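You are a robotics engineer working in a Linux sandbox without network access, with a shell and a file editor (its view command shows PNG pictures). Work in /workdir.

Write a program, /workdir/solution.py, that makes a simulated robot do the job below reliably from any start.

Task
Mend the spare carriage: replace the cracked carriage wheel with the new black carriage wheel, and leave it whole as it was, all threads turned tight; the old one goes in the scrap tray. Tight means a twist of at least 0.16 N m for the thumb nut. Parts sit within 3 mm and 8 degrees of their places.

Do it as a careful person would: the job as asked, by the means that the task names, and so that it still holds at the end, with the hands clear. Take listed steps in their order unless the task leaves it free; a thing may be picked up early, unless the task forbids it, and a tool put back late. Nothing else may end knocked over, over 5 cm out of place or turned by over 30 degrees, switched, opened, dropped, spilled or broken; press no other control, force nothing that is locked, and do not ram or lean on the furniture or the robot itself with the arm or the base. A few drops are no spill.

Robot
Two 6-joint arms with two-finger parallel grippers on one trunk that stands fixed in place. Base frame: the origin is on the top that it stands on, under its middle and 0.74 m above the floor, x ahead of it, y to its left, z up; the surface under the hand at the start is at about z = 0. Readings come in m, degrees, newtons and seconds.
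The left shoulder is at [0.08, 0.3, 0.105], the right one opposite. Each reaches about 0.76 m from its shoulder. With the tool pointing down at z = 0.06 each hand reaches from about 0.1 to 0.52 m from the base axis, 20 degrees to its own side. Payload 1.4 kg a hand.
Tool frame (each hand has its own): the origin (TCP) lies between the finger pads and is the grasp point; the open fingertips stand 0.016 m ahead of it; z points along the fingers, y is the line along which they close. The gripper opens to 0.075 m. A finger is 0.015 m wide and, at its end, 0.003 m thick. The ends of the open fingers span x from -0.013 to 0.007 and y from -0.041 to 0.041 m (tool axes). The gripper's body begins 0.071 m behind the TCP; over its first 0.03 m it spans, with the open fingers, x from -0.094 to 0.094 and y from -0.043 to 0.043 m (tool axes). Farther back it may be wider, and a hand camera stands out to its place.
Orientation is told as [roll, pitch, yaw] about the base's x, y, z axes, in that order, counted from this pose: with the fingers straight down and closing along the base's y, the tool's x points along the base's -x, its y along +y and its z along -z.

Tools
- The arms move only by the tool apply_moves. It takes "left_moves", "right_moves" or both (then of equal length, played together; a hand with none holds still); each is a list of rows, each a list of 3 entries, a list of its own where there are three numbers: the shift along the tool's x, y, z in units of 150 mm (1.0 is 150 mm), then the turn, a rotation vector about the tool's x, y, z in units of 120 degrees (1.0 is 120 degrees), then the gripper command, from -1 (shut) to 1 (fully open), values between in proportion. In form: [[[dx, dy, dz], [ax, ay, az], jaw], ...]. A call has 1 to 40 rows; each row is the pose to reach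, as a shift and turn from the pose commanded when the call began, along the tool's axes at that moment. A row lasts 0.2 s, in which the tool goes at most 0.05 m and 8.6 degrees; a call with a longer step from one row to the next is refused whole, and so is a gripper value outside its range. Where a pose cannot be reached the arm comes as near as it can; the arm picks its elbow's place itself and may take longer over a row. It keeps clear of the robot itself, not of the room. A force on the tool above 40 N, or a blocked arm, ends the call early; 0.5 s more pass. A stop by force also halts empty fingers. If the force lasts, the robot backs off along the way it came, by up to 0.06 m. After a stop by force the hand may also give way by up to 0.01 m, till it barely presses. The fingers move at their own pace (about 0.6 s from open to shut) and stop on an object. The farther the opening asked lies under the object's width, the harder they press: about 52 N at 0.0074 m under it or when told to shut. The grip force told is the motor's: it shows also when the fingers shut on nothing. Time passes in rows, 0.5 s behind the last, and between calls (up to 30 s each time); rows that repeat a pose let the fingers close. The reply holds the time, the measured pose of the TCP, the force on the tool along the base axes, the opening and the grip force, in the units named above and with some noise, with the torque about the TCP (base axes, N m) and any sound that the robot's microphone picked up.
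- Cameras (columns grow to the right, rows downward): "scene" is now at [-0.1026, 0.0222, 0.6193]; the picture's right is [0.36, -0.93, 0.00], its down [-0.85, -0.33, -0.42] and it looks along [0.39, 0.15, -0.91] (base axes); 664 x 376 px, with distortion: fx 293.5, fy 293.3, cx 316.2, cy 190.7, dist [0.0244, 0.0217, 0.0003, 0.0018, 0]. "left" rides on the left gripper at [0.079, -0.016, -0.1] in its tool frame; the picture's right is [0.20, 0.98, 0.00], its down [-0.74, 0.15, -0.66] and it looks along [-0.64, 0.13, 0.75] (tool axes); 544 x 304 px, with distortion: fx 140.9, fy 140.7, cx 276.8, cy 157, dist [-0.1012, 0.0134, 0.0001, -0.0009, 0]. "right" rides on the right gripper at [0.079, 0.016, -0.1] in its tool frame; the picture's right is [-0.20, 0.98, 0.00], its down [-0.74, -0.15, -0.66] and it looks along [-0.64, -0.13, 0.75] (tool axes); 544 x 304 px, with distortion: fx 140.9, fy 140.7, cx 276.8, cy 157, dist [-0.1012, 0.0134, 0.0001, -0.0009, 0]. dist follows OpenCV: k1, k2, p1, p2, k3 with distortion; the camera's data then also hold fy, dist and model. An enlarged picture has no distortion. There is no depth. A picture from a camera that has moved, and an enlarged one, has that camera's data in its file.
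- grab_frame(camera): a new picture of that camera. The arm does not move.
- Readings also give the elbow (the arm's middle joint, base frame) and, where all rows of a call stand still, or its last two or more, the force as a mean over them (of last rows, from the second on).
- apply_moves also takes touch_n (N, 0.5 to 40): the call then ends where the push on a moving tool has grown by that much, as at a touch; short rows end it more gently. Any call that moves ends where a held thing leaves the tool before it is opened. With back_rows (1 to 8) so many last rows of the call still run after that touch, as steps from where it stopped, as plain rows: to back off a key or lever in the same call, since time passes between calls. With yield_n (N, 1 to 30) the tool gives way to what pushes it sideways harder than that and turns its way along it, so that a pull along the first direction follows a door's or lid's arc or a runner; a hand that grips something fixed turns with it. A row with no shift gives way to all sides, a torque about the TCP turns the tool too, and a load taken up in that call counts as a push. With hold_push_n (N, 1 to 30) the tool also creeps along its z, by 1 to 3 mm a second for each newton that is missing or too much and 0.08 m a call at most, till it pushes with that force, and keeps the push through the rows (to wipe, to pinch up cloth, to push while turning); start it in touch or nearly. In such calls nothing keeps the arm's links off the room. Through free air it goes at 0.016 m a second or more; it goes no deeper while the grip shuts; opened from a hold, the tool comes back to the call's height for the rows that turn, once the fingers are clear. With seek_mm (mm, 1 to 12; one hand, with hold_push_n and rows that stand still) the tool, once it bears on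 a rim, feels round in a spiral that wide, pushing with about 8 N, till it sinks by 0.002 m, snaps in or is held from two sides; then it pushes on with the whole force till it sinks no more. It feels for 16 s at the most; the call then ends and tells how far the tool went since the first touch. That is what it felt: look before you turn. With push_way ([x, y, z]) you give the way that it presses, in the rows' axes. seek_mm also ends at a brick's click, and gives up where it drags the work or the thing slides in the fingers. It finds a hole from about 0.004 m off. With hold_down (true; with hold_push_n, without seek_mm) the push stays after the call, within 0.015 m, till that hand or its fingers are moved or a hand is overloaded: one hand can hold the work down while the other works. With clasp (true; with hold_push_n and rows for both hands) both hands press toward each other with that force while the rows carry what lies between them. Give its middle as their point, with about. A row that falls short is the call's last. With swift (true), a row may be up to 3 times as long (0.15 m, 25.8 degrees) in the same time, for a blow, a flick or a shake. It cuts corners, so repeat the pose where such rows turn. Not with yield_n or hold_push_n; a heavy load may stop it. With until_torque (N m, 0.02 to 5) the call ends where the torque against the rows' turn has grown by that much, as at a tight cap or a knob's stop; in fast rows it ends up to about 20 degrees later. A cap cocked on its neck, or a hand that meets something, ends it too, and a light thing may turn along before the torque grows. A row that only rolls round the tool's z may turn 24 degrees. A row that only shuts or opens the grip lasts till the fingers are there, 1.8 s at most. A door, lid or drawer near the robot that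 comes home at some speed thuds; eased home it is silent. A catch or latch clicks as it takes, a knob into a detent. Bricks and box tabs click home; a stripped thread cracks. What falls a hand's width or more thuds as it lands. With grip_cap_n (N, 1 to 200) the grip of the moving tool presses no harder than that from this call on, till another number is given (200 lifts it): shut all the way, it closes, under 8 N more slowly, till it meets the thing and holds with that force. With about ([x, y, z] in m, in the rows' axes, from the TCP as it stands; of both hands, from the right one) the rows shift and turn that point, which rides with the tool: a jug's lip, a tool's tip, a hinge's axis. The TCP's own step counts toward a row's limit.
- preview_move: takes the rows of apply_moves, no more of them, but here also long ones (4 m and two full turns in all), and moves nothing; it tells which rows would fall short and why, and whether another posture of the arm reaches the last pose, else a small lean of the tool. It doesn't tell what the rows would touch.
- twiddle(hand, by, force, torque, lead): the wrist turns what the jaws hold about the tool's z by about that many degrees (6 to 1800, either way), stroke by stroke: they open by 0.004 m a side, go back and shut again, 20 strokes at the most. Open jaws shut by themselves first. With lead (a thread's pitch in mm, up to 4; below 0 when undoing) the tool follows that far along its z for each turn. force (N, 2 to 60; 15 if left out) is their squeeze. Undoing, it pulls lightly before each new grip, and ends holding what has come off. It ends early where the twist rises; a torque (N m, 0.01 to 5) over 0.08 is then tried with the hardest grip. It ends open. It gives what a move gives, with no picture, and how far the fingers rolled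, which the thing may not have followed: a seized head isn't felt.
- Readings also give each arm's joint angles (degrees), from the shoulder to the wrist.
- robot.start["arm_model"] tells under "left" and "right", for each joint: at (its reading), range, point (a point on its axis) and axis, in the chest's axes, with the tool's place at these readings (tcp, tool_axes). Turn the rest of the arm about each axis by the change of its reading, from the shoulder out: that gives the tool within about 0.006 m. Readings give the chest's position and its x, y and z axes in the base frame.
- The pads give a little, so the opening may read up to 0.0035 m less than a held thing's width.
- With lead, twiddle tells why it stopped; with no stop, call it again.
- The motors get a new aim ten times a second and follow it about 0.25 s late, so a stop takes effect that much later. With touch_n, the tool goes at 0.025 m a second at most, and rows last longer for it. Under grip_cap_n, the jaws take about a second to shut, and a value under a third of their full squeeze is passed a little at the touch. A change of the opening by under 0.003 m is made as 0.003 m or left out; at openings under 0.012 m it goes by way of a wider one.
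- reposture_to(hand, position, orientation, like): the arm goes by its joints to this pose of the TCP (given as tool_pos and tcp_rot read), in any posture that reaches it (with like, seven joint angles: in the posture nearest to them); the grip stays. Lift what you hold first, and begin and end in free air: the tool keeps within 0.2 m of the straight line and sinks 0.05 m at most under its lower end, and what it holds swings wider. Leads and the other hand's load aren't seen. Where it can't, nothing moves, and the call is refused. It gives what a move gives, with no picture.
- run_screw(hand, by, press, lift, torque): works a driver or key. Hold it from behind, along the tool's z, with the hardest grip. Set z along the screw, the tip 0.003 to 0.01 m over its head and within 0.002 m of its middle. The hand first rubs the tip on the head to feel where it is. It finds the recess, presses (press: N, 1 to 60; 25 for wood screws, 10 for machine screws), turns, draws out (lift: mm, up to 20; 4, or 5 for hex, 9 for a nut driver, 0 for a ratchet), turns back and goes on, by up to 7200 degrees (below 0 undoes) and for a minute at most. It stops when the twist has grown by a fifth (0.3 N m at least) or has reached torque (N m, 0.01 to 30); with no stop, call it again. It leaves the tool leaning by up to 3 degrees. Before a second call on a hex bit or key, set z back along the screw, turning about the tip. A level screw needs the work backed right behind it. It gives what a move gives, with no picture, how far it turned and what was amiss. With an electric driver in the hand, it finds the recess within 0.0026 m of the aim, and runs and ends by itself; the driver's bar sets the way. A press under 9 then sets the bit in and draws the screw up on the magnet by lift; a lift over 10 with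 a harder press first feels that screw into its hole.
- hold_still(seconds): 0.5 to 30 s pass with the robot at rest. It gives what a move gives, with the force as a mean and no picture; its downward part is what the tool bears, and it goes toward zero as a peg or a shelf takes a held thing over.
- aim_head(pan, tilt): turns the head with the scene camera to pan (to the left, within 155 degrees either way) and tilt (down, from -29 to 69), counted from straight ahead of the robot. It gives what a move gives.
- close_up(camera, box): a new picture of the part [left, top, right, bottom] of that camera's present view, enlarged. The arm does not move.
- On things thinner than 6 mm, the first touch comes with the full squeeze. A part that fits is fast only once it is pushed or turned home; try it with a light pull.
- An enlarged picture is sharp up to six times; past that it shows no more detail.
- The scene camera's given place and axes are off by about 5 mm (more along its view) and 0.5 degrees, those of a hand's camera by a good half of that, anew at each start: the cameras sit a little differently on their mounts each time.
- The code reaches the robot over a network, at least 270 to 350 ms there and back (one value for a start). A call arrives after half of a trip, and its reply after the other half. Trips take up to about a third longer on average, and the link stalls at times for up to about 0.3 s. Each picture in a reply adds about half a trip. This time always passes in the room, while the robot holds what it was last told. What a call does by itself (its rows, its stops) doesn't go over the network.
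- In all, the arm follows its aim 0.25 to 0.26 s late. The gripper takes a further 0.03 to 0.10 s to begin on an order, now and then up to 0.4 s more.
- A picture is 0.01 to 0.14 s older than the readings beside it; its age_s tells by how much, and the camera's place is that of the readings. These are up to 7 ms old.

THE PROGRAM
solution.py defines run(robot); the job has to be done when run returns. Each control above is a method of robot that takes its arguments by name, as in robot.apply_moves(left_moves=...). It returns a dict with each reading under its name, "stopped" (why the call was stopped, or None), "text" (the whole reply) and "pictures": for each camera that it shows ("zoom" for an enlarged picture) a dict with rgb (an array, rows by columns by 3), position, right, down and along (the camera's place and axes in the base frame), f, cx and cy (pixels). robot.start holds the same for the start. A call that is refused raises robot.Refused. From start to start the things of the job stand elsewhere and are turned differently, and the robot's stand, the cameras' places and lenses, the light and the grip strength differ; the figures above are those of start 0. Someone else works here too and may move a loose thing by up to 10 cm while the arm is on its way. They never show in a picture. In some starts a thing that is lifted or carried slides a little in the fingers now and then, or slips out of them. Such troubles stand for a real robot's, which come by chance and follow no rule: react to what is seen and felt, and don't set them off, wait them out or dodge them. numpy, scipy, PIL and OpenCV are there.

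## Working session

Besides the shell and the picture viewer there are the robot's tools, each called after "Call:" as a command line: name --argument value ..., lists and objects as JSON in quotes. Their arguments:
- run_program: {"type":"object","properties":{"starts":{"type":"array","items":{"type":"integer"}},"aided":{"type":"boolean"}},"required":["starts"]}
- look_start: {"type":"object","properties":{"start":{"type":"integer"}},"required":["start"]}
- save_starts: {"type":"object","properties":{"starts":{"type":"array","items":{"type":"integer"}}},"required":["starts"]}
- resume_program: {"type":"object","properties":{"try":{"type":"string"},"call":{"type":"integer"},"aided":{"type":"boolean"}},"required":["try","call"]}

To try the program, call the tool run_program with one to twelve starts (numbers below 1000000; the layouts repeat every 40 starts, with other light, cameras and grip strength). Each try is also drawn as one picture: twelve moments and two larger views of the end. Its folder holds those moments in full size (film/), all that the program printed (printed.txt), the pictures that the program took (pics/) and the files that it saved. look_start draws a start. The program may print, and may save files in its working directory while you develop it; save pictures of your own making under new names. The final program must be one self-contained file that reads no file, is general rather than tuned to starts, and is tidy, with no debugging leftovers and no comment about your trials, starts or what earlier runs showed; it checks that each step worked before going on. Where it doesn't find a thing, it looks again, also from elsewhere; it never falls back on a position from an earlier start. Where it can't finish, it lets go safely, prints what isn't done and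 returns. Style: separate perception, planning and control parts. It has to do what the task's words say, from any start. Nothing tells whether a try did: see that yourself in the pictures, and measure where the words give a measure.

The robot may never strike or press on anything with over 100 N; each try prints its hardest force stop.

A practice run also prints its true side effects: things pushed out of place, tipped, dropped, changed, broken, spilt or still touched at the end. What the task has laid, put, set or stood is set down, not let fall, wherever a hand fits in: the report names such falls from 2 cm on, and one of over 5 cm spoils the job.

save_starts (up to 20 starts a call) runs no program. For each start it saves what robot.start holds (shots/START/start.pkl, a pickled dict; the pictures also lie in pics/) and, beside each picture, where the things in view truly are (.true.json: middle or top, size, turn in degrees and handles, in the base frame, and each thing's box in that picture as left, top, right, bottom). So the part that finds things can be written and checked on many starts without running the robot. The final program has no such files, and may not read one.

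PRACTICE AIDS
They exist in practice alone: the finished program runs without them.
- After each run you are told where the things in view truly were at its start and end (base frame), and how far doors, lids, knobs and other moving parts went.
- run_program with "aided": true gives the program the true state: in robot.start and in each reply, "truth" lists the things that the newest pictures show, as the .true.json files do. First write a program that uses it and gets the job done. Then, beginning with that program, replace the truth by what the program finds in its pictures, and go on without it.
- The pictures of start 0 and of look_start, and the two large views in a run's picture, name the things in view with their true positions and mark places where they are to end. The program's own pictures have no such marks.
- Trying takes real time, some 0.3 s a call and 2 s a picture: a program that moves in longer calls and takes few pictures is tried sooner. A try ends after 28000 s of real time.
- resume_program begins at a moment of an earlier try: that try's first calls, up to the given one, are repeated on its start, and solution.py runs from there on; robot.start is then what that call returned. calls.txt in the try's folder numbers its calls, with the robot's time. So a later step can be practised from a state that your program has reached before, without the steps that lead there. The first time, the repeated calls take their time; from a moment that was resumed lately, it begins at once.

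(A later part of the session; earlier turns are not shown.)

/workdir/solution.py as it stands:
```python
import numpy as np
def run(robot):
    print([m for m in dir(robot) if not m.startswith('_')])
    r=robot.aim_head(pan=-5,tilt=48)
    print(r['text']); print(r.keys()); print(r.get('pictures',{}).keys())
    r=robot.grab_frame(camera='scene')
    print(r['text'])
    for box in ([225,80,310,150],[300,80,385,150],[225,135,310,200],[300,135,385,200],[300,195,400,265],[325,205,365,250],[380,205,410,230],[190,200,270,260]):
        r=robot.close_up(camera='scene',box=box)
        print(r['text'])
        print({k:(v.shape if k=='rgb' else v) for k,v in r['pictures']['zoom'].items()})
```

View /tmp/m.png

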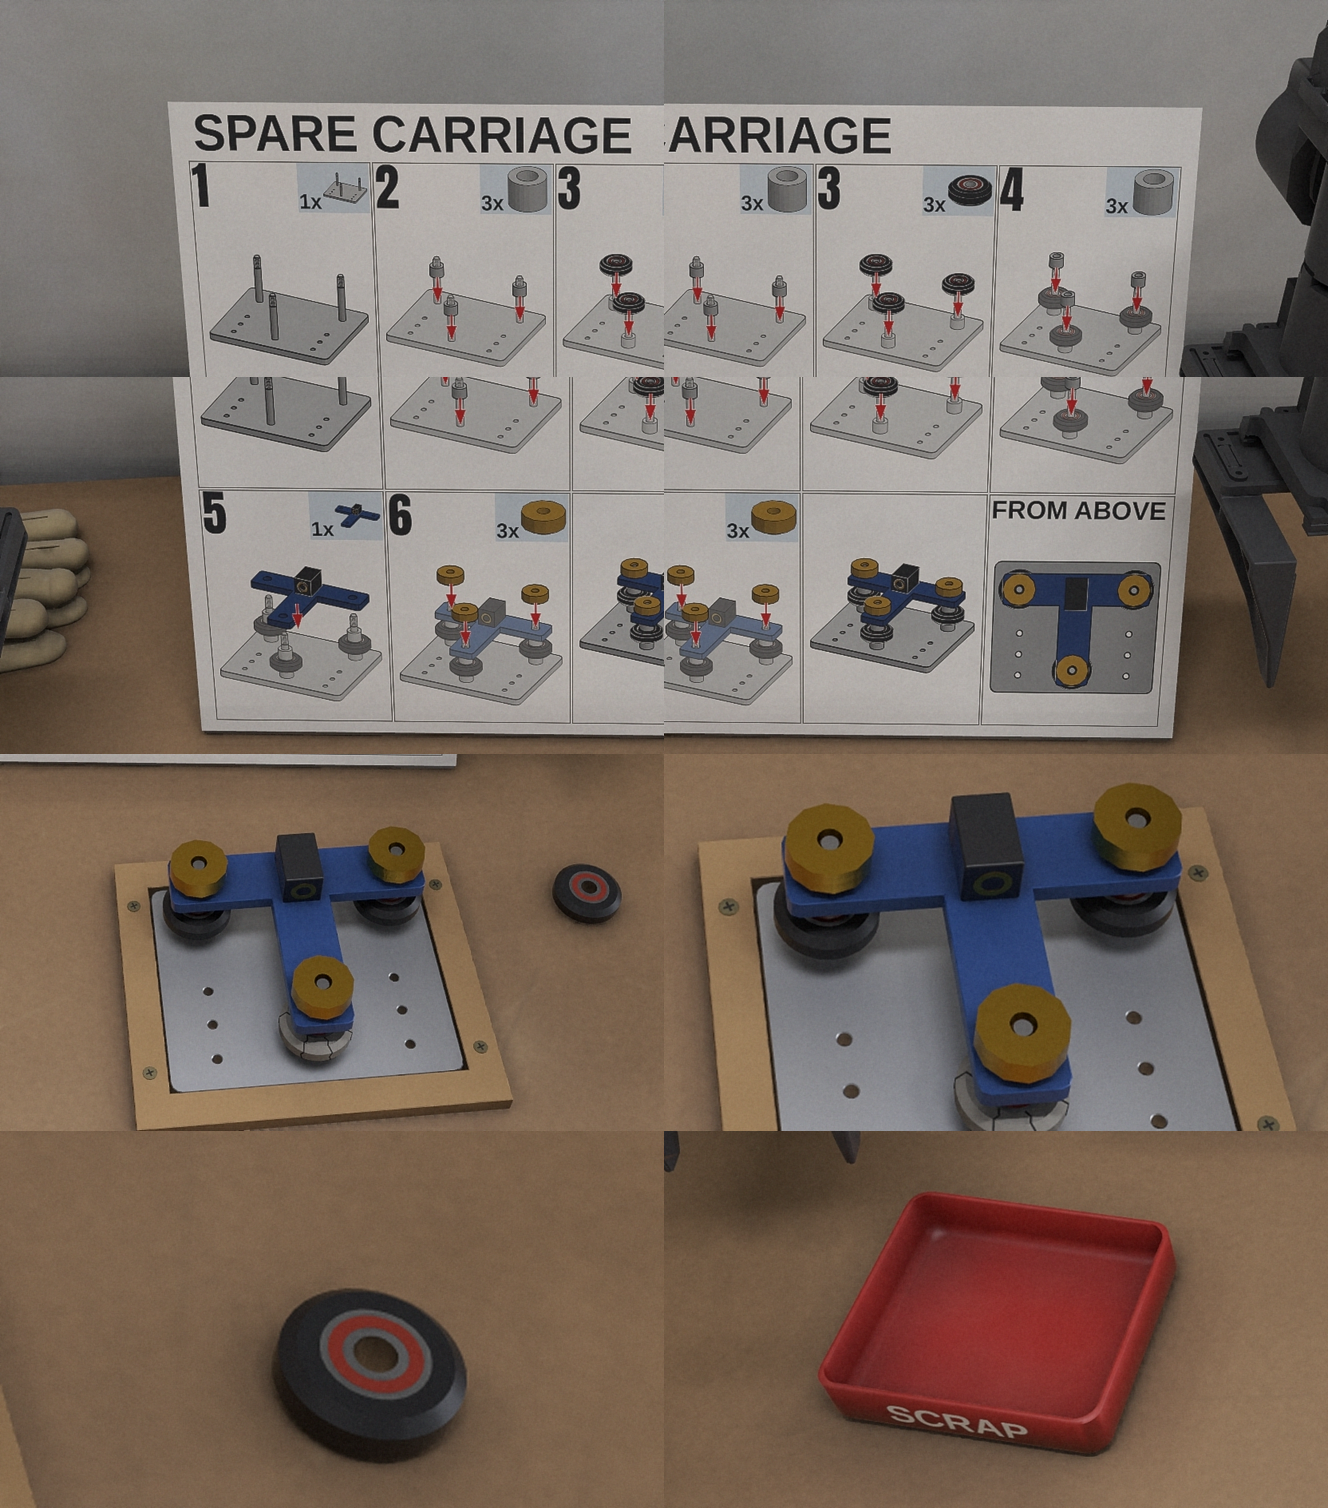

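```bash
cd /workdir; mkdir -p dev; cat > dev/kin.py <<'EOF'
import numpy as np, pickle
from scipy.spatial.transform import Rotation as Rot
from scipy.optimize import least_squares
DOWN=np.diag([-1.,1,-1])
class Kin:
    def __init__(s,m,chest):
        s.at=np.array(m['at']); s.rng=np.array(m['range']); s.pt=np.array(m['point'])+chest; s.ax=np.array(m['axis'])
        s.tcp=np.array(m['tcp'])+chest; s.R=np.array(m['tool_axes']).T
        s.act=[0,1,3,4,5,6]
    def fk(s,q):
        R=np.eye(3); t=np.zeros(3)
        for i in s.act:
            Ri=Rot.from_rotvec(s.ax[i]/np.linalg.norm(s.ax[i])*np.radians(q[i]-s.at[i])).as_matrix()
            t=t+R@(s.pt[i]-Ri@s.pt[i]); R=R@Ri
        return R@s.tcp+t,R@s.R
    def ik(s,p,R,q0=None):
        q0=s.at if q0 is None else q0
        def f(x):
            q=np.zeros(7); q[s.act]=x
            pp,RR=s.fk(q)
            return np.r_[(pp-p)*1000,np.degrees(Rot.from_matrix(RR@R.T).as_rotvec())*2]
        r=least_squares(f,np.clip(q0[s.act],s.rng[s.act,0]+.1,s.rng[s.act,1]-.1),bounds=(s.rng[s.act,0],s.rng[s.act,1]))
        q=np.zeros(7); q[s.act]=r.x
        return q,np.linalg.norm(r.fun)
if __name__=='__main__':
    d=pickle.load(open('shots/0/start.pkl','rb'))
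    k=Kin(d['arm_model']['left'],np.array([0,0,.105]))
    np.set_printoptions(precision=1,suppress=True)
    for z in (0.01,0.06,0.12,0.18,0.24):
        for r in (0.1,0.15,0.2,0.3,0.4,0.45,0.48,0.5,0.52,0.55):
            q,e=k.ik(np.array([0.06+r,0.3,z]),DOWN)
            print(z,r,q,round(e,1))
    for lean in (10,20,30,45):
        for r in (0.5,0.55,0.6,0.63,0.66):
            q,e=k.ik(np.array([0.06+r,0.3,0.03]),Rot.from_euler('y',-lean,degrees=True).as_matrix()@DOWN)
            print('lean',lean,r,q,round(e,1))
EOF
python3 dev/kin.py
python3 -c "
import json,pickle,numpy as np
for s in range(40):
    T={}
    for c in ('scene','left','right'):
        for x in json.load(open(f'shots/{s}/pics/000_{c}.true.json'))['things']:
            if 'centre' in x: T[(x['name'],tuple(x['centre']))]=x
    T=list(T.values())
    d=pickle.load(open(f'shots/{s}/start.pkl','rb'))
    nuts=np.array([x['centre'][:2] for x in T if x['name']=='thumb nut'])
    side=1 if nuts.mean(0)[1]>0 else -1
    ax=np.array([0.06,0.3*side])
    f=lambda n:[(round(float(np.linalg.norm(np.array(x['centre'][:2])-ax)),3),round(float(np.linalg.norm(np.array(x['centre'][:2])-ax*[1,-1])),3)) for x in T if x['name']==n and x['centre'][2]<0.02]
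    print(s,side,np.linalg.norm(nuts-ax,axis=1).round(3),np.linalg.norm(nuts-ax*[1,-1],axis=1).round(2),'tray',f('scrap tray'),'wheel',f('black carriage wheel'),[ (x['centre'][:2],x['size'],x['yaw']) for x in T if x['name']=='leaflet'][:1], d['arm_model']['left']['point'][0], d['chest position'][2])
"
```

```text
0.01 0.1 [ -0.  -24.6   0.  150.4  54.1  90.   -0. ] 0.0
0.01 0.15 [ -0.  -11.2   0.  141.7  49.4  90.   -0. ] 0.0
0.01 0.2 [ -0.    0.3   0.  131.5  48.1  90.   -0. ] 0.0
0.01 0.3 [ -0.   20.7   0.  106.9  52.4  90.   -0. ] 0.0
0.01 0.4 [-0.  42.1  0.  73.3 64.6 90.  -0. ] 0.0
0.01 0.45 [-0.  57.1  0.  46.2 76.7 90.  -0. ] 0.0
0.01 0.48 [-0.  70.8  0.  19.3 88.  90.  -0. ] 4.1
0.01 0.5 [-0.  73.5  0.  13.8 87.2 90.  -0. ] 12.5
0.01 0.52 [-0.  73.5  0.  13.8 83.3 90.  -0. ] 21.0
0.01 0.55 [-0.  73.8  0.  13.8 77.3 90.  -0. ] 33.6
0.06 0.1 [ -0.  -28.4   0.  140.6  67.8  90.   -0. ] 0.0
0.06 0.15 [ -0.  -15.7   0.  132.9  62.7  90.   -0. ] 0.0
0.06 0.2 [ -0.   -4.1   0.  123.5  60.6  90.   -0. ] 0.0
0.06 0.3 [-0.  17.2  0.  99.6 63.2 90.  -0. ] 0.0
0.06 0.4 [-0.  40.6  0.  64.4 75.  90.  -0. ] 0.0
0.06 0.45 [-0.  57.9  0.  33.3 88.  90.  -0. ] 1.9
0.06 0.48 [-0.  62.8  0.  23.6 88.  90.  -0. ] 12.4
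0.06 0.5 [-0.  66.3  0.  16.7 88.  90.  -0. ] 20.1
0.06 0.52 [-0.  67.9  0.  13.8 85.6 90.  -0. ] 28.4
0.06 0.55 [-0.  68.4  0.  13.8 79.6 90.  -0. ] 40.6
0.12 0.1 [ -0.  -28.8   0.  127.1  81.7  90.   -0. ] 0.0
0.12 0.15 [ -0.  -17.2   0.  120.3  76.9  90.   -0. ] 0.0
0.12 0.2 [ -0.   -6.1   0.  111.5  74.6  90.   -0. ] 0.0
0.12 0.3 [-0.  15.8  0.  87.7 76.5 90.  -0. ] 0.0
0.12 0.4 [-0.  40.9  0.  50.  88.  90.  -0. ] 2.3
0.12 0.45 [-0.  49.2  0.  35.5 88.  90.  -0. ] 15.9
0.12 0.48 [-0.  54.5  0.  26.  88.  90.  -0. ] 25.3
0.12 0.5 [-0.  58.1  0.  19.3 88.  90.  -0. ] 32.3
0.12 0.52 [-0.  61.2  0.  13.8 87.2 90.  -0. ] 39.9
0.12 0.55 [-0.  62.   0.  13.8 81.  90.  -0. ] 51.6
0.18 0.1 [ -0.  -31.1   0.  116.3  88.   90.   -0. ] 19.9
0.18 0.15 [ -0.  -17.5   0.  107.2  88.   90.   -0. ] 6.0
0.18 0.2 [-0.  -5.1  0.  96.9 88.  90.  -0. ] 0.4
0.18 0.3 [-0.  15.3  0.  74.6 88.  90.  -0. ] 4.5
0.18 0.4 [-0.  33.1  0.  49.4 88.  90.  -0. ] 20.6
0.18 0.45 [-0.  42.1  0.  35.1 88.  90.  -0. ] 32.3
0.18 0.48 [-0.  47.6  0.  25.8 88.  90.  -0. ] 40.8
0.18 0.5 [-0.  51.4  0.  19.3 88.  90.  -0. ] 47.2
0.18 0.52 [-0.  54.7  0.  13.8 87.3 90.  -0. ] 54.3
0.18 0.55 [-0.  55.8  0.  13.8 81.1 90.  -0. ] 65.2
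0.24 0.1 [ -0.  -36.6   0.  107.6  88.   90.   -0. ] 53.5
0.24 0.15 [ -0.  -24.3   0.  100.2  88.   90.   -0. ] 38.7
0.24 0.2 [ -0.  -12.6   0.   91.3  88.   90.   -0. ] 30.4
0.24 0.3 [-0.   8.2  0.  70.7 88.  90.  -0. ] 28.7
0.24 0.4 [-0.  27.1  0.  46.2 88.  90.  -0. ] 40.4
0.24 0.45 [-0.  36.5  0.  32.3 88.  90.  -0. ] 50.6
0.24 0.48 [-0.  42.3  0.  23.2 88.  90.  -0. ] 58.4
0.24 0.5 [-0.  46.2  0.  16.9 88.  90.  -0. ] 64.3
0.24 0.52 [-0.  48.6  0.  13.8 85.9 90.  -0. ] 71.0
0.24 0.55 [-0.  50.   0.  13.8 79.8 90.  -0. ] 81.0
lean 10 0.5 [-0.  62.2  0.  31.  76.8 90.  -0. ] 0.0
lean 10 0.55 [-0.  71.4  0.  13.8 76.6 90.  -0. ] 18.1
lean 10 0.6 [-0.  72.7  0.  13.8 66.2 90.  -0. ] 38.4
lean 10 0.63 [-0.  73.7  0.  13.8 59.6 90.  -0. ] 50.7
lean 10 0.66 [-0.  75.   0.  13.8 52.8 90.  -0. ] 63.1
lean 20 0.5 [-0.  45.3  0.  63.  51.7 90.  -0. ] 0.0
lean 20 0.55 [-0.  71.3  0.  13.8 74.9 90.  -0. ] 0.1
lean 20 0.6 [-0.  72.7  0.  13.8 64.3 90.  -0. ] 20.3
lean 20 0.63 [-0.  73.8  0.  13.8 57.7 90.  -0. ] 32.6
lean 20 0.66 [-0.  75.2  0.  13.8 50.8 90.  -0. ] 45.1
lean 30 0.5 [-0.  35.4  0.  82.2 32.4 90.  -0. ] 0.0
lean 30 0.55 [-0.  48.1  0.  60.5 41.4 90.  -0. ] 0.0
lean 30 0.6 [-0.  72.7  0.  13.8 62.5 90.  -0. ] 2.2
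lean 30 0.63 [-0.  74.   0.  13.8 55.7 90.  -0. ] 14.5
lean 30 0.66 [-0.  75.5  0.  13.8 48.6 90.  -0. ] 27.1
lean 45 0.5 [ -0.   25.8   0.  104.2   5.   90.   -0. ] 0.0
lean 45 0.55 [-0.  35.9  0.  88.3 10.8 90.  -0. ] 0.0
lean 45 0.6 [-0.  47.4  0.  68.4 19.2 90.  -0. ] 0.0
lean 45 0.63 [-0.  56.3  0.  52.1 26.6 90.  -0. ] 0.0
lean 45 0.66 [-0.  75.9  0.  13.8 45.2 90.  -0. ] 0.2
0 -1 [0.347 0.439 0.38 ] [0.45 0.46 0.54] tray [(0.588, 0.341)] wheel [(0.212, 0.528)] [] [0.06, 0.3, -0.0409] 0.105
1 -1 [0.277 0.368 0.313] [0.47 0.47 0.55] tray [(0.581, 0.311)] wheel [(0.291, 0.658)] [([0.567, -0.039], [0.42, 0.193, 0.265], -96.0)] [0.06, 0.3, -0.0409] 0.1051
2 -1 [0.346 0.415 0.432] [0.5  0.44 0.54] tray [] wheel [(0.223, 0.613)] [] [0.06, 0.3, -0.0409] 0.1051
3 -1 [0.347 0.439 0.38 ] [0.45 0.46 0.54] tray [(0.589, 0.352)] wheel [(0.352, 0.714)] [] [0.06, 0.3, -0.0409] 0.105
4 1 [0.297 0.389 0.339] [0.63 0.66 0.56] tray [(0.523, 0.889)] wheel [(0.21, 0.501)] [([0.502, -0.023], [0.42, 0.193, 0.265], -131.0)] [0.06, 0.3, -0.0409] 0.105
5 1 [0.362 0.451 0.422] [0.56 0.6  0.5 ] tray [(0.5, 0.76)] wheel [(0.4, 0.336)] [] [0.06, 0.3, -0.0409] 0.1049
6 -1 [0.346 0.415 0.432] [0.5  0.44 0.54] tray [] wheel [(0.509, 0.465)] [([0.632, 0.083], [0.42, 0.193, 0.265], -51.0)] [0.06, 0.3, -0.0409] 0.1051
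7 1 [0.408 0.5   0.451] [0.66 0.7  0.6 ] tray [(0.581, 0.88)] wheel [(0.214, 0.529)] [([0.707, 0.059], [0.42, 0.193, 0.265], -132.0)] [0.06, 0.3, -0.0409] 0.1052
8 1 [0.362 0.451 0.422] [0.56 0.6  0.5 ] tray [(0.467, 0.809)] wheel [(0.489, 0.355)] [] [0.06, 0.3, -0.0409] 0.105
9 1 [0.339 0.43  0.386] [0.61 0.65 0.55] tray [(0.491, 0.815)] wheel [(0.269, 0.464)] [] [0.06, 0.3, -0.0409] 0.105
10 -1 [0.347 0.439 0.38 ] [0.45 0.46 0.54] tray [(0.605, 0.358)] wheel [(0.24, 0.395)] [([0.568, -0.158], [0.42, 0.193, 0.265], -95.0)] [0.06, 0.3, -0.0409] 0.1051
11 1 [0.362 0.451 0.422] [0.56 0.6  0.5 ] tray [(0.566, 0.77)] wheel [(0.408, 0.394)] [([0.637, -0.086], [0.42, 0.193, 0.265], -130.0)] [0.06, 0.3, -0.0409] 0.105
12 1 [0.27  0.362 0.324] [0.58 0.61 0.51] tray [(0.534, 0.868)] wheel [(0.388, 0.725)] [([0.491, 0.019], [0.42, 0.193, 0.265], -142.0)] [0.06, 0.3, -0.0409] 0.105
13 1 [0.297 0.389 0.339] [0.63 0.66 0.56] tray [(0.543, 0.917)] wheel [(0.226, 0.382)] [] [0.06, 0.3, -0.0409] 0.105
14 1 [0.339 0.43  0.386] [0.61 0.65 0.55] tray [] wheel [(0.227, 0.672)] [([0.544, 0.005], [0.42, 0.193, 0.265], -138.0)] [0.06, 0.3, -0.0409] 0.105
15 -1 [0.277 0.368 0.313] [0.47 0.47 0.55] tray [(0.574, 0.251)] wheel [(0.238, 0.642)] [([0.579, -0.068], [0.42, 0.193, 0.265], -100.0)] [0.06, 0.3, -0.0409] 0.105
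16 1 [0.34  0.423 0.417] [0.46 0.5  0.4 ] tray [(0.365, 0.672)] wheel [(0.361, 0.299)] [] [0.06, 0.3, -0.0409] 0.105
17 1 [0.329 0.42  0.36 ] [0.68 0.71 0.61] tray [(0.549, 0.913)] wheel [(0.291, 0.757)] [] [0.06, 0.3, -0.0409] 0.1049
18 -1 [0.346 0.415 0.432] [0.5  0.44 0.54] tray [(0.5, 0.265)] wheel [(0.315, 0.632)] [] [0.06, 0.3, -0.0409] 0.1048
19 1 [0.408 0.5   0.451] [0.66 0.7  0.6 ] tray [(0.617, 0.965)] wheel [(0.276, 0.512)] [([0.652, -0.015], [0.42, 0.193, 0.265], -130.0)] [0.06, 0.3, -0.0409] 0.105
20 1 [0.329 0.42  0.36 ] [0.68 0.71 0.61] tray [(0.543, 0.938)] wheel [(0.346, 0.507)] [([0.578, 0.095], [0.42, 0.193, 0.265], -130.0)] [0.06, 0.3, -0.0409] 0.1049
21 -1 [0.347 0.439 0.38 ] [0.45 0.46 0.54] tray [(0.627, 0.392)] wheel [(0.29, 0.724)] [([0.622, -0.159], [0.42, 0.193, 0.265], -77.0)] [0.06, 0.3, -0.0409] 0.1048
22 -1 [0.347 0.439 0.38 ] [0.45 0.46 0.54] tray [(0.569, 0.293)] wheel [(0.292, 0.406)] [([0.569, -0.165], [0.42, 0.193, 0.265], -93.0)] [0.06, 0.3, -0.0409] 0.105
23 1 [0.251 0.34  0.317] [0.53 0.56 0.46] tray [(0.385, 0.757)] wheel [(0.207, 0.393)] [([0.512, 0.028], [0.42, 0.193, 0.265], -132.0)] [0.06, 0.3, -0.0409] 0.1051
24 1 [0.297 0.389 0.339] [0.63 0.66 0.56] tray [(0.506, 0.879)] wheel [(0.138, 0.523)] [([0.611, 0.082], [0.42, 0.193, 0.265], -131.0)] [0.06, 0.3, -0.0409] 0.1051
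25 1 [0.362 0.451 0.422] [0.56 0.6  0.5 ] tray [(0.529, 0.776)] wheel [(0.486, 0.334)] [] [0.06, 0.3, -0.0409] 0.1052
26 1 [0.329 0.42  0.36 ] [0.68 0.71 0.61] tray [(0.486, 0.883)] wheel [(0.242, 0.449)] [([0.557, 0.045], [0.42, 0.193, 0.265], -142.0)] [0.06, 0.3, -0.0409] 0.105
27 1 [0.297 0.389 0.339] [0.63 0.66 0.56] tray [(0.513, 0.888)] wheel [(0.469, 0.738)] [([0.588, 0.048], [0.42, 0.193, 0.265], -138.0)] [0.06, 0.3, -0.0409] 0.1051
28 1 [0.297 0.389 0.339] [0.63 0.66 0.56] tray [(0.504, 0.81)] wheel [(0.115, 0.599)] [([0.532, 0.041], [0.42, 0.193, 0.265], -130.0)] [0.06, 0.3, -0.0409] 0.1051
29 1 [0.408 0.5   0.451] [0.66 0.7  0.6 ] tray [(0.558, 0.913)] wheel [(0.184, 0.571)] [([0.578, -0.041], [0.42, 0.193, 0.265], -149.0)] [0.06, 0.3, -0.0409] 0.1051
30 1 [0.339 0.43  0.386] [0.61 0.65 0.55] tray [(0.625, 0.925)] wheel [(0.248, 0.467)] [([0.572, -0.038], [0.42, 0.193, 0.265], -139.0)] [0.06, 0.3, -0.0409] 0.1051
31 1 [0.339 0.43  0.386] [0.61 0.65 0.55] tray [(0.631, 0.897)] wheel [(0.519, 0.747)] [] [0.06, 0.3, -0.0409] 0.1052
32 1 [0.297 0.389 0.339] [0.63 0.66 0.56] tray [(0.5, 0.862)] wheel [(0.128, 0.499)] [] [0.06, 0.3, -0.0409] 0.1049
33 -1 [0.277 0.368 0.313] [0.47 0.47 0.55] tray [(0.56, 0.277)] wheel [(0.432, 0.411)] [([0.554, -0.12], [0.42, 0.193, 0.265], -90.0)] [0.06, 0.3, -0.0409] 0.105
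34 1 [0.348 0.435 0.416] [0.51 0.55 0.45] tray [(0.521, 0.715)] wheel [(0.488, 0.329)] [] [0.06, 0.3, -0.0409] 0.105
35 -1 [0.347 0.439 0.38 ] [0.45 0.46 0.54] tray [(0.631, 0.326)] wheel [(0.202, 0.48)] [] [0.06, 0.3, -0.0409] 0.1049
36 1 [0.382 0.474 0.434] [0.61 0.65 0.55] tray [(0.543, 0.84)] wheel [(0.247, 0.513)] [] [0.06, 0.3, -0.0409] 0.1051
37 1 [0.316 0.406 0.374] [0.57 0.6  0.5 ] tray [] wheel [(0.398, 0.411)] [] [0.06, 0.3, -0.0409] 0.105
38 1 [0.367 0.459 0.405] [0.66 0.7  0.6 ] tray [(0.54, 0.874)] wheel [(0.331, 0.506)] [([0.643, 0.081], [0.42, 0.193, 0.265], -141.0)] [0.06, 0.3, -0.0409] 0.105
39 1 [0.27  0.362 0.324] [0.58 0.61 0.51] tray [(0.457, 0.828)] wheel [(0.372, 0.333)] [([0.566, 0.021], [0.42, 0.193, 0.265], -139.0)] [0.06, 0.3, -0.0409] 0.1048
```

```bash
cd /workdir
cat > dev/base.py <<'EOF'
import numpy as np, time, pickle
from scipy.spatial.transform import Rotation as Rot
np.set_printoptions(precision=4,suppress=True,linewidth=200)
DOWN=np.diag([-1.,1,-1])
def rpy(r,p,y): return Rot.from_euler('xyz',[r,p,y],degrees=True).as_matrix()@DOWN
class Arm:
    def __init__(s,robot,side):
        s.robot=robot; s.side=side; s.r=robot.start; s.jaw=1.0; s.log=[]
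    @property
    def p(s): return np.array(s.r[s.side+'_tool_pos'])
    @property
    def R(s): return rpy(*s.r[s.side+'_tcp_rot'])
    def call(s,rows,**k):
        s.r=s.robot.apply_moves(**{s.side+'_moves':rows},**k); return s.r
    def go(s,p,R,jaw=None,step=0.03,**k):
        if jaw is not None: s.jaw=jaw
        d=s.R.T@(np.array(p)-s.p); w=np.degrees(Rot.from_matrix(s.R.T@R).as_rotvec())
        n=int(max(1,np.ceil(np.linalg.norm(d)/step),np.ceil(np.linalg.norm(w)/8)))
        rows=[[(d*i/n/0.15).tolist(),(w*i/n/120).tolist(),s.jaw] for i in range(1,n+1)]
        s.call(rows,**k)
        return s.err(p,R)
    def err(s,p,R):
        return (s.p-p)*1000,np.degrees(Rot.from_matrix(s.R@R.T).as_rotvec())
    def show(s,tag=''):
        r=s.r;h=s.side
        print(tag,'t',r['time_s'],'p',r[h+'_tool_pos'],r[h+'_tcp_rot'],'F',r[h+'_ft_force'],r[h+'_torque'],'o',r[h+'_opening'],r[h+'_gripper_force'],'q',r[h+'_joint angles'],r['stopped'])
EOF
cat dev/base.py > solution.py; cat >> solution.py <<'EOF'
def run(robot):
    a=Arm(robot,'right')
    t0=time.time()
    print(robot.start['truth'][:1] if isinstance(robot.start['truth'],list) else robot.start['truth'].keys())
    P=np.array([0.27,-0.12,0.11]);R=rpy(0,0,30)
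    a.go(a.p+[0,0,0.02],a.R)
    print(a.r['text'],a.r['pictures'].keys())
    for i in range(8):
        e=a.go(P,R); a.show(); print(e,time.time()-t0)
    robot.grab_frame(camera='right')
    for box in ([180,40,380,152],[230,90,330,146],[200,110,360,200]):
        r=robot.close_up(camera='right',box=box); print(r['text'],time.time()-t0)
    a.go(P,R,jaw=-1); a.show()
    a.go(P,R,jaw=-1); a.show()
    r=robot.close_up(camera='right',box=[230,110,330,166])
    P=np.array([0.25,-0.12,0.05]);R=rpy(0,0,0)
    a.go([0.21,-0.12,0.11],R,jaw=1)
    for i in range(4):
        e=a.go([0.21,-0.12,0.05],R); a.show(); print(e,time.time()-t0)
    robot.grab_frame(camera='right')
    r=robot.close_up(camera='right',box=[200,110,360,200])
    r=robot.hold_still(seconds=10); print(r['text'],time.time()-t0)
    robot.aim_head(pan=-15,tilt=55)
    robot.close_up(camera='scene',box=[230,100,430,250])
EOF
```

```text
(no output)
```

Call:
run_program --starts '[1]' --aided true

```text
start 1: the program ran to its end; ended at 36 s after 26 calls; force stops 0; side effects: none; picture: runs/004_start1/film.png
truly, at the start (base frame, m): black carriage wheel middle [0.351, -0.29, 0.006], turned 120.0 degrees; black carriage wheel middle [0.346, -0.068, 0.026], turned -90.0 degrees; black carriage wheel middle [0.346, -0.172, 0.026], turned -90.0 degrees; top plate middle [0.308, -0.12, 0.058], turned -90.0 degrees; thumb nut middle [0.27, -0.12, 0.06], turned -90.0 degrees; thumb nut middle [0.346, -0.068, 0.06], turned -90.0 degrees; thumb nut middle [0.346, -0.172, 0.06], turned -90.0 degrees; cracked carriage wheel middle [0.27, -0.12, 0.026], turned -90.0 degrees; scrap tray top [0.355, 0.201, 0.004], turned -104.0 degrees; scrap tray middle [0.355, 0.201, 0.015],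 turned -104.0 degrees; carriage plate middle [0.31, -0.12, 0.032], turned -90.0 degrees; work gloves middle [0.604, 0.378, 0.013], turned -80.0 degrees; leaflet middle [0.567, -0.039, 0.133], turned -96.0 degrees; duct tape middle [0.62, -0.64, 0.024], turned -70.0 degrees
truly, at the end (base frame, m): wheel spacer middle [0.27, -0.12, 0.038], turned -90.0 degrees; black carriage wheel middle [0.351, -0.29, 0.006], turned 120.0 degrees; black carriage wheel middle [0.346, -0.068, 0.026], turned -90.0 degrees; wheel spacer middle [0.346, -0.172, 0.038], turned -90.0 degrees; black carriage wheel middle [0.346, -0.172, 0.026], turned -90.0 degrees; top plate middle [0.308, -0.12, 0.058], turned -90.0 degrees; thumb nut middle [0.27, -0.12, 0.06], turned -90.0 degrees; thumb nut middle [0.346, -0.068, 0.06], turned -90.0 degrees; cracked carriage wheel middle [0.27, -0.12, 0.026], turned -90.0 degrees; scrap tray top [0.355, 0.201, 0.004], turned -104.0 degrees; carriage plate middle [0.31, -0.12, 0.032], turned -90.0 degrees; scrap tray middle [0.355, 0.201, 0.015], turned -104.0 degrees; work gloves middle [0.604, 0.378, 0.013], turned -80.0 degrees; leaflet middle [0.567, -0.039, 0.133], turned -96.0 degrees
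29612398147583
 t 10.8 p [0.2705, -0.1206, 0.1099] [-0.1, 0.0, 29.9] F [1.3, 2.5, -1.2] [0.02, -0.04, -0.05] o 0.0752 0.0 q [39.0, 10.5, 0.0, 96.5, 73.0, 90.1, 9.1] None
(array([ 0.5, -0.6, -0.1]), array([-0.0866, -0.0499, -0.1   ])) 5.739854335784912
2.37 times; it has an f, cx and cy of its own 7.226387977600098
5.22 times; it has an f, cx and cy of its own 7.801927328109741
3.24 times; it has an f, cx and cy of its own 8.306643009185791
 t 14.1 p [0.2695, -0.1209, 0.1108] [-0.1, 0.1, 30.1] F [2.6, 1.3, 0.9] [-0.01, -0.02, -0.02] o 0.0 42.0 q [39.2, 10.4, 0.0, 96.5, 73.3, 90.1, 9.1] None
 t 15.2 p [0.2696, -0.121, 0.1111] [-0.1, 0.0, 30.1] F [1.3, 2.8, 0.0] [-0.02, -0.02, -0.02] o 0.0 42.4 q [39.1, 10.3, 0.0, 96.5, 73.2, 90.1, 9.1] None
 t 18.8 p [0.208, -0.1192, 0.0532] [0.3, -0.1, -1.7] F [1.4, -1.4, 1.3] [-0.05, 0.04, 0.03] o 0.0752 0.0 q [43.0, 0.2, 0.0, 120.9, 58.6, 89.9, 44.7] None
(array([-2. ,  0.8,  3.2]), array([ 0.2985, -0.1044, -1.6997])) 11.679712295532227
 t 19.8 p [0.212, -0.116, 0.0491] [0.6, -0.5, -1.4] F [-1.1, -0.8, 1.5] [-0.04, 0.02, -0.06] o 0.0752 0.0 q [43.0, 1.1, 0.0, 121.0, 57.1, 89.9, 44.3] None
(array([ 2. ,  4. , -0.9]), array([ 0.5939, -0.5073, -1.3974])) 12.121608257293701
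 t 20.9 p [0.2117, -0.1171, 0.0493] [0.6, -0.5, 0.0] F [0.2, 0.0, 0.7] [-0.05, 0.01, -0.06] o 0.0752 0.0 q [43.0, 1.1, 0.0, 121.0, 57.2, 89.9, 43.0] None
(array([ 1.7,  2.9, -0.7]), array([ 0.6   , -0.5   ,  0.0026])) 12.611389875411987
 t 21.9 p [0.2103, -0.1187, 0.0493] [0.3, -0.2, 0.6] F [-0.2, -1.0, 1.7] [0.03, 0.0, 0.03] o 0.0752 0.1 q [43.0, 1.1, 0.0, 121.0, 57.6, 89.9, 42.4] None
(array([ 0.3,  1.3, -0.7]), array([ 0.301 , -0.1984,  0.6005])) 13.044832944869995
time_s: 33.7
left_tool_pos: [0.3967, 0.2939, 0.1066]
left_tcp_rot: [-0.8, 0.7, 0.1]
left_ft_force: [-0.3, 0.1, 0.1]
left_mean force: [0.07, -0.04, 0.02]
left_torque: [0.04, -0.01, 0.02]
left_opening: 0.0752
left_gripper_force: 0.0
left_joint angles: [0.6, 25.0, 0.0, 78.4, 77.4, 89.2, 0.7]
left_elbow: [0.1922, 0.2989, 0.344]
right_tool_pos: [0.2093, -0.1194, 0.0493]
right_tcp_rot: [0.1, 0.0, 0.7]
right_ft_force: [0.2, -2.6, 0.6]
right_mean force: [-0.34, -1.17, 0.38]
right_torque: [0.04, -0.01, 0.01]
right_opening: 0.0752
right_gripper_force: 0.1
right_joint angles: [43.1, 1.1, 0.0, 121.0, 57.8, 89.9, 42.4]
right_elbow: [0.078, -0.2829, 0.3689]
chest position: [0.0001, -0.0, 0.1051]
chest axes: [[1.0, 0.0, 0.0], [0.0, 1.0, 0.0], [0.0, 0.0, 1.0]]
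head pan, tilt: [-5.2, 51.1] 18.205808877944946
```

```bash
cd /workdir; head -c 4200 runs/004_start1/printed.txt | tail -c 4000; ls runs/004_start1/pics/*.png; cat > dev/mont.py <<'EOF'
import cv2,numpy as np,sys
def mont(files,cols=2,out='/tmp/m.png',scale=1.0):
    ims=[cv2.imread(x) if isinstance(x,str) else x for x in files]
    if scale!=1: ims=[cv2.resize(i,None,fx=scale,fy=scale,interpolation=cv2.INTER_AREA if scale<1 else cv2.INTER_CUBIC) for i in ims]
    h=max(i.shape[0] for i in ims);w=max(i.shape[1] for i in ims)
    rows=-(-len(ims)//cols)
    M=np.zeros((rows*h,cols*w,3),np.uint8)
    for k,i in enumerate(ims):
        M[k//cols*h:k//cols*h+i.shape[0],k%cols*w:k%cols*w+i.shape[1]]=i
        if isinstance(files[k],str): cv2.putText(M,files[k].split('/')[-1][:12],(k%cols*w+3,k//cols*h+12),0,0.4,(0,255,0),1)
    cv2.imwrite(out,M)
if __name__=='__main__':
    mont(sys.argv[3:],int(sys.argv[1]),scale=float(sys.argv[2]))
EOF
python3 dev/mont.py 2 1 $(ls runs/004_start1/pics/*.png | grep -v /000_)
```

```text
66]
left_tcp_rot: [-0.8, 0.8, 0.1]
left_ft_force: [0.4, 0.2, -0.8]
left_torque: [0.01, 0.01, -0.03]
left_opening: 0.0752
left_gripper_force: 0.0
left_joint angles: [0.6, 25.0, 0.0, 78.4, 77.4, 89.2, 0.7]
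left_elbow: [0.1922, 0.2989, 0.344]
right_tool_pos: [0.4068, -0.2946, 0.1436]
right_tcp_rot: [0.6, -2.1, -0.3]
right_ft_force: [-3.9, -0.7, -3.0]
right_torque: [-0.02, -0.2, -0.02]
right_opening: 0.0752
right_gripper_force: 0.0
right_joint angles: [0.5, 25.4, 0.0, 68.8, 83.7, 89.5, 0.8]
right_elbow: [0.1931, -0.2991, 0.3439]
right joints allow a turn about the tool's z of: [120.0, -120.0]
chest position: [0.0001, -0.0, 0.1051]
chest axes: [[1.0, 0.0, 0.0], [0.0, 1.0, 0.0], [0.0, 0.0, 1.0]]
head pan, tilt: [-5.2, 51.1] dict_keys([])
 t 3.4 p [0.2591, -0.1232, 0.1148] [1.0, 3.4, 30.7] F [4.3, 2.5, 1.6] [-0.1, 0.01, 0.09] o 0.0752 0.0 q [39.2, 11.1, 0.0, 95.3, 76.8, 88.5, 8.5] None
(array([-10.9,  -3.2,   4.8]), array([-0.8552,  3.4391,  0.6701])) 2.2369325160980225
 t 4.4 p [0.2668, -0.1183, 0.1093] [0.7, 0.7, 29.9] F [4.6, 3.0, 1.0] [-0.01, 0.07, 0.07] o 0.0752 0.0 q [39.3, 10.7, 0.0, 96.5, 73.4, 89.2, 9.4] None
(array([-3.2,  1.7, -0.7]), array([ 0.257 ,  0.956 , -0.1043])) 2.6794357299804688
 t 5.5 p [0.2712, -0.1188, 0.1087] [-0.1, -0.2, 29.8] F [3.4, 1.8, 0.0] [0.04, 0.07, 0.04] o 0.0752 0.1 q [39.2, 10.7, 0.0, 96.5, 72.6, 90.1, 9.4] None
(array([ 1.2,  1.2, -1.3]), array([ 0.013 , -0.2232, -0.2002])) 3.231391668319702
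 t 6.5 p [0.2715, -0.1195, 0.109] [-0.2, -0.2, 29.8] F [2.5, 0.9, -0.5] [0.02, 0.0, -0.02] o 0.0752 0.0 q [39.2, 10.7, 0.0, 96.5, 72.7, 90.2, 9.4] None
(array([ 1.5,  0.5, -1. ]), array([-0.0737, -0.2731, -0.2003])) 3.955778121948242
 t 7.6 p [0.2711, -0.1192, 0.1094] [-0.2, -0.3, 29.8] F [3.4, 2.3, 0.6] [0.05, -0.01, 0.0] o 0.0752 0.1 q [39.2, 10.6, 0.0, 96.5, 72.7, 90.2, 9.4] None
(array([ 1.1,  0.8, -0.6]), array([-0.0238, -0.3598, -0.2005])) 4.383760929107666
 t 8.6 p [0.2709, -0.1193, 0.1095] [-0.1, -0.2, 29.8] F [1.7, 1.3, -1.7] [0.08, 0.01, 0.0] o 0.0752 0.1 q [39.2, 10.6, 0.0, 96.5, 72.7, 90.2, 9.4] None
(array([ 0.9,  0.7, -0.5]), array([ 0.013 , -0.2232, -0.2002])) 4.829341173171997
 t 9.8 p [0.271, -0.1195, 0.1096] [-0.1, -0.2, 29.8] F [0.9, 1.8, 0.1] [0.03, -0.03, -0.06] o 0.0752 0.0 q [39.1, 10.6, 0.0, 96.5, 72.8, 90.2, 9.3] None
(array([ 1. ,  0.5, -0.4]), array([ 0.013 , -0.2232, -0.2002])) 5.29612398147583
 t 10.8 p [0.2705, -0.1206, 0.1099] [-0.1, 0.0, 29.9] F [1.3, 2.5, -1.2] [0.02, -0.04, -0.05] o 0.0752 0.0 q [39.0, 10.5, 0.0, 96.5, 73.0, 90.1, 9.1] None
(array([ 0.5, -0.6, -0.1]), array([-0.0866, -0.0499, -0.1   ])) 5.739854335784912
2.37 times; it has an f, cx and cy of its own 7.226387977600098
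5.22 times; it has an f, cx and cy of its own 7.801927328109741
3.24 times; it has an f, cx and cy of its own 8.306643009185791
 t 14.1 p [0.2695, -0.1209, 0.1108] [-0.1, 0.1, 30.1] F [2.6, 1.3, 0.9] [-0.01, -0.02, -0.02] o 0.0 42.0 q [39.2, 10.4, 0.0, 96.5, 73.3, 90.1, 9.1] None
 t 15.2 p [0.2696, -0.121, 0.1111] [-0.1, 0.0, 30.1] F [1.3, 2.8, 0.0] [-0.02, -0.02, -0.02] o 0.0 42.4 q [39.1, 10.3, 0.0, 96.5, 73.2, 90.1, 9.1] None
 t 18.8 p [0.208, -0.1192, 0.0532] [0.3, -0.1, -1.7] F [1.4, -1.4, 1.3] [-0.05, 0.04, 0.03] o 0.0752 0.0 q [43.0, 0.2, 0.0, 120.9, 58.6, 89.9, 44.7] None
(array([-2. ,  0.8,  3.2]), array([ 0.2985, -0.1044, -1.6997])) 11.679712295532227
 t 19.8 p [0.212, -0.116, 0.0491] [0.6, -0.5, -1.4] F [-1.1, -0.8, 1.5] [-0.04, 0.02, -0.06] o 0.0752 0.0 q [43.0, 1.1, 0.0, 121.0, 57.1, 89.9, 44.3] None
(array([ 2. ,  4. , -0.9]), array([ 0.5939, -0.5073, -1.3974])) 12.121608257293701
 t 20.9 p [0.2117, -0.1171, 0.0493] [0.6, -0.5, 0.0] F [0.2, 0.0, 0.7] [-0.05, 0.01, -0.06] o 0.0752 0.0 q [43.0, 1.1, 0.0, 121.0, 57.2, 89.9, 43.0] None
(array([ 1.7,  2.9, -0.7]), array([ 0.6   , -0.5   ,  0.0026])) 12.611389875411987
 t 21.9 p [0.2103, -0.1187, 0.0493] [0.3, -0.2, 0.6] F [-0.2, -1.0, 1.7] [0.03, 0.0, 0.03] o 0.0752 0.1 q [43.0, 1.1, 0.0, 121.0, 57.6, 89.9, 42.4] None
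(array([ 0.3,  1.3,runs/004_start1/pics/000_left.png
runs/004_start1/pics/000_right.png
runs/004_start1/pics/000_scene.png
runs/004_start1/pics/012_right.png
runs/004_start1/pics/013_zoom.png
runs/004_start1/pics/014_zoom.png
runs/004_start1/pics/015_zoom.png
runs/004_start1/pics/018_zoom.png
runs/004_start1/pics/025_right.png
runs/004_start1/pics/026_zoom.png
runs/004_start1/pics/031_zoom.png
```

View /tmp/m.png

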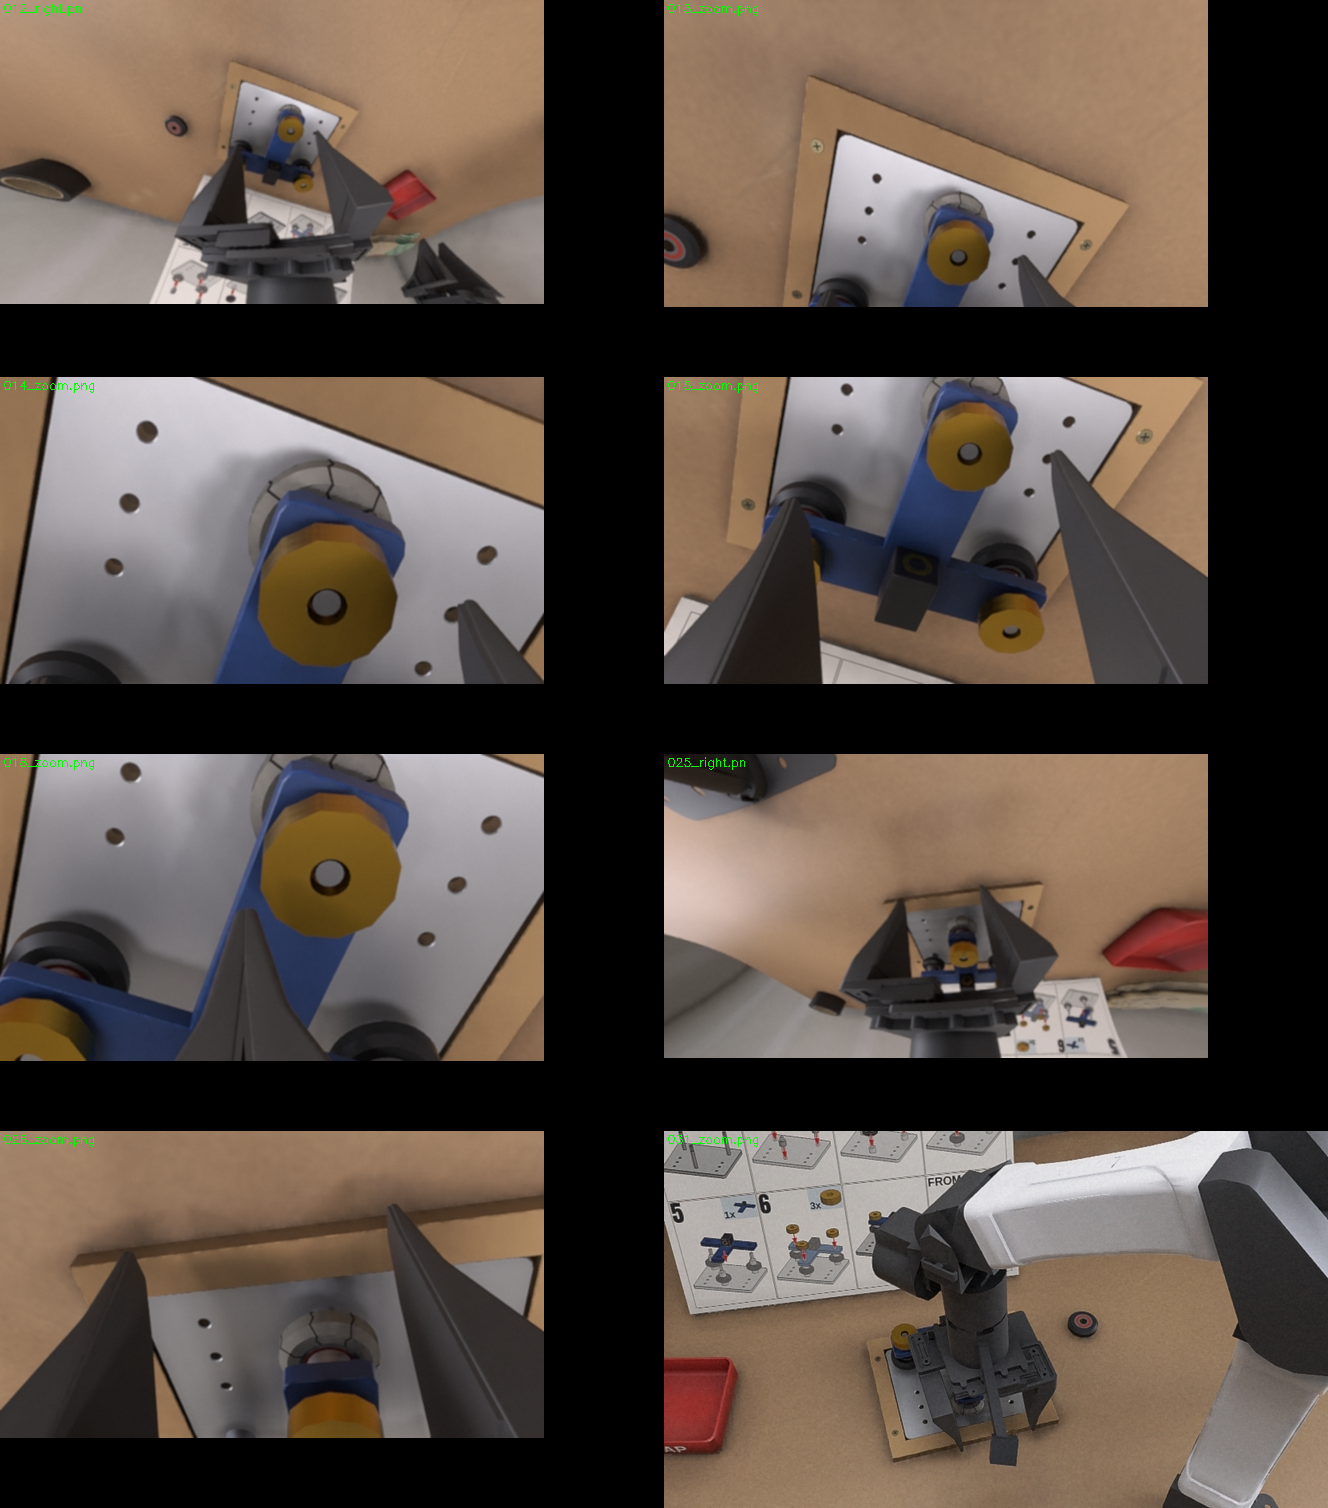

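```bash
cd /workdir; cat > dev/ortho.py <<'EOF'
import cv2,numpy as np,json,sys
def load(f):
    d=json.load(open(f.replace('.png','.json'))); d['rgb']=cv2.imread(f)[:,:,::-1].copy(); return d
def proj(d,P):
    R=np.array([d['right'],d['down'],d['along']]); X=(P-np.array(d['position']))@R.T
    return np.stack([d['f']*X[...,0]/X[...,2]+d['cx'],d['f']*X[...,1]/X[...,2]+d['cy']],-1)
def back(d,uv,z):
    R=np.array([d['right'],d['down'],d['along']]); uv=np.atleast_2d(uv)
    r=np.c_[(uv[:,0]-d['cx'])/d['f'],(uv[:,1]-d['cy'])/d['f'],np.ones(len(uv))]@R
    o=np.array(d['position']); return o+r*((z-o[2])/r[:,2])[:,None]
if __name__=='__main__':
    np.set_printoptions(precision=1,suppress=True)
    d=load('runs/003_start1/pics/007_zoom.png')
    o=np.array([0,754])
    tips=back(d,np.array([[323,983],[199,863],[396,850]])-o,0.065); print(tips*1000)
    off=(tips-np.array([[.27,-.12,.065],[.346,-.068,.065],[.346,-.172,.065]])).mean(0); print(off*1000)
    c=np.array([.31,-.12,0])+off
    print('holes',(back(d,np.array([[208,991],[212,1024],[217,1059],[394,977],[402,1010],[410,1044]])-o,0.008)-c)*1000)
    print('screws',(back(d,np.array([[133,906],[149,1073],[435,884],[480,1047]])-o,0.008)-c)*1000)
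    print('frame',(back(d,np.array([[115,865],[136,1121],[512,1101],[440,842]])-o,0.008)-c)*1000)
    print('inner',(back(d,np.array([[148,888],[171,1093],[469,1069]])-o,0.008)-c)*1000)
    print('top',(back(d,np.array([[170,902],[273,896],[296,1026],[353,1022],[330,894],[424,888],[276,851],[360,846]])-o,0.053)-c)*1000)
    print('block',(back(d,np.array([[277,835],[314,833],[320,872],[283,875]])-o,0.072)-c)*1000)
    im=cv2.imread('runs/003_start1/pics/008_zoom.png'); im2=cv2.imread('runs/003_start1/pics/007_zoom.png')[50:377,100:530]
    a=cv2.resize(im2,None,fx=3,fy=3,interpolation=cv2.INTER_CUBIC)
    cv2.imwrite('/tmp/m.png',np.clip(a*1.5,0,255).astype(np.uint8))
EOF
python3 dev/ortho.py
```

```text
[[ 266.2 -120.8   65. ]
 [ 342.9  -68.9   65. ]
 [ 342.3 -172.5   65. ]]
[-3.5 -0.8 -0. ]
holes [[ -5.7  50.2   8. ]
 [-25.5  50.4   8. ]
 [-45.7  50.2   8. ]
 [ -5.7 -49.7   8. ]
 [-25.9 -49.8   8. ]
 [-45.8 -49.7   8. ]]
screws [[ 51.9  85.5   8. ]
 [-50.5  85.4   8. ]
 [ 52.1 -85.1   8. ]
 [-50.6 -85.2   8. ]]
frame [[ 80.9  93.6   8. ]
 [-75.9  94.1   8. ]
 [-81.5 -93.7   8. ]
 [ 81.  -94.7   8. ]]
inner [[ 63.4  76.2   8. ]
 [-62.4  75.4   8. ]
 [-62.4 -76.6   8. ]]
top [[ 21.7  68.3  53. ]
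 [ 20.8  14.6  53. ]
 [-55.6  14.6  53. ]
 [-55.9 -13.2  53. ]
 [ 19.5 -15.2  53. ]
 [ 19.  -64.7  53. ]
 [ 49.5   8.7  53. ]
 [ 48.9 -36.6  53. ]]
block [[45.7 10.1 72. ]
 [45.4 -9.4 72. ]
 [20.3 -8.3 72. ]
 [20.1 10.8 72. ]]
```

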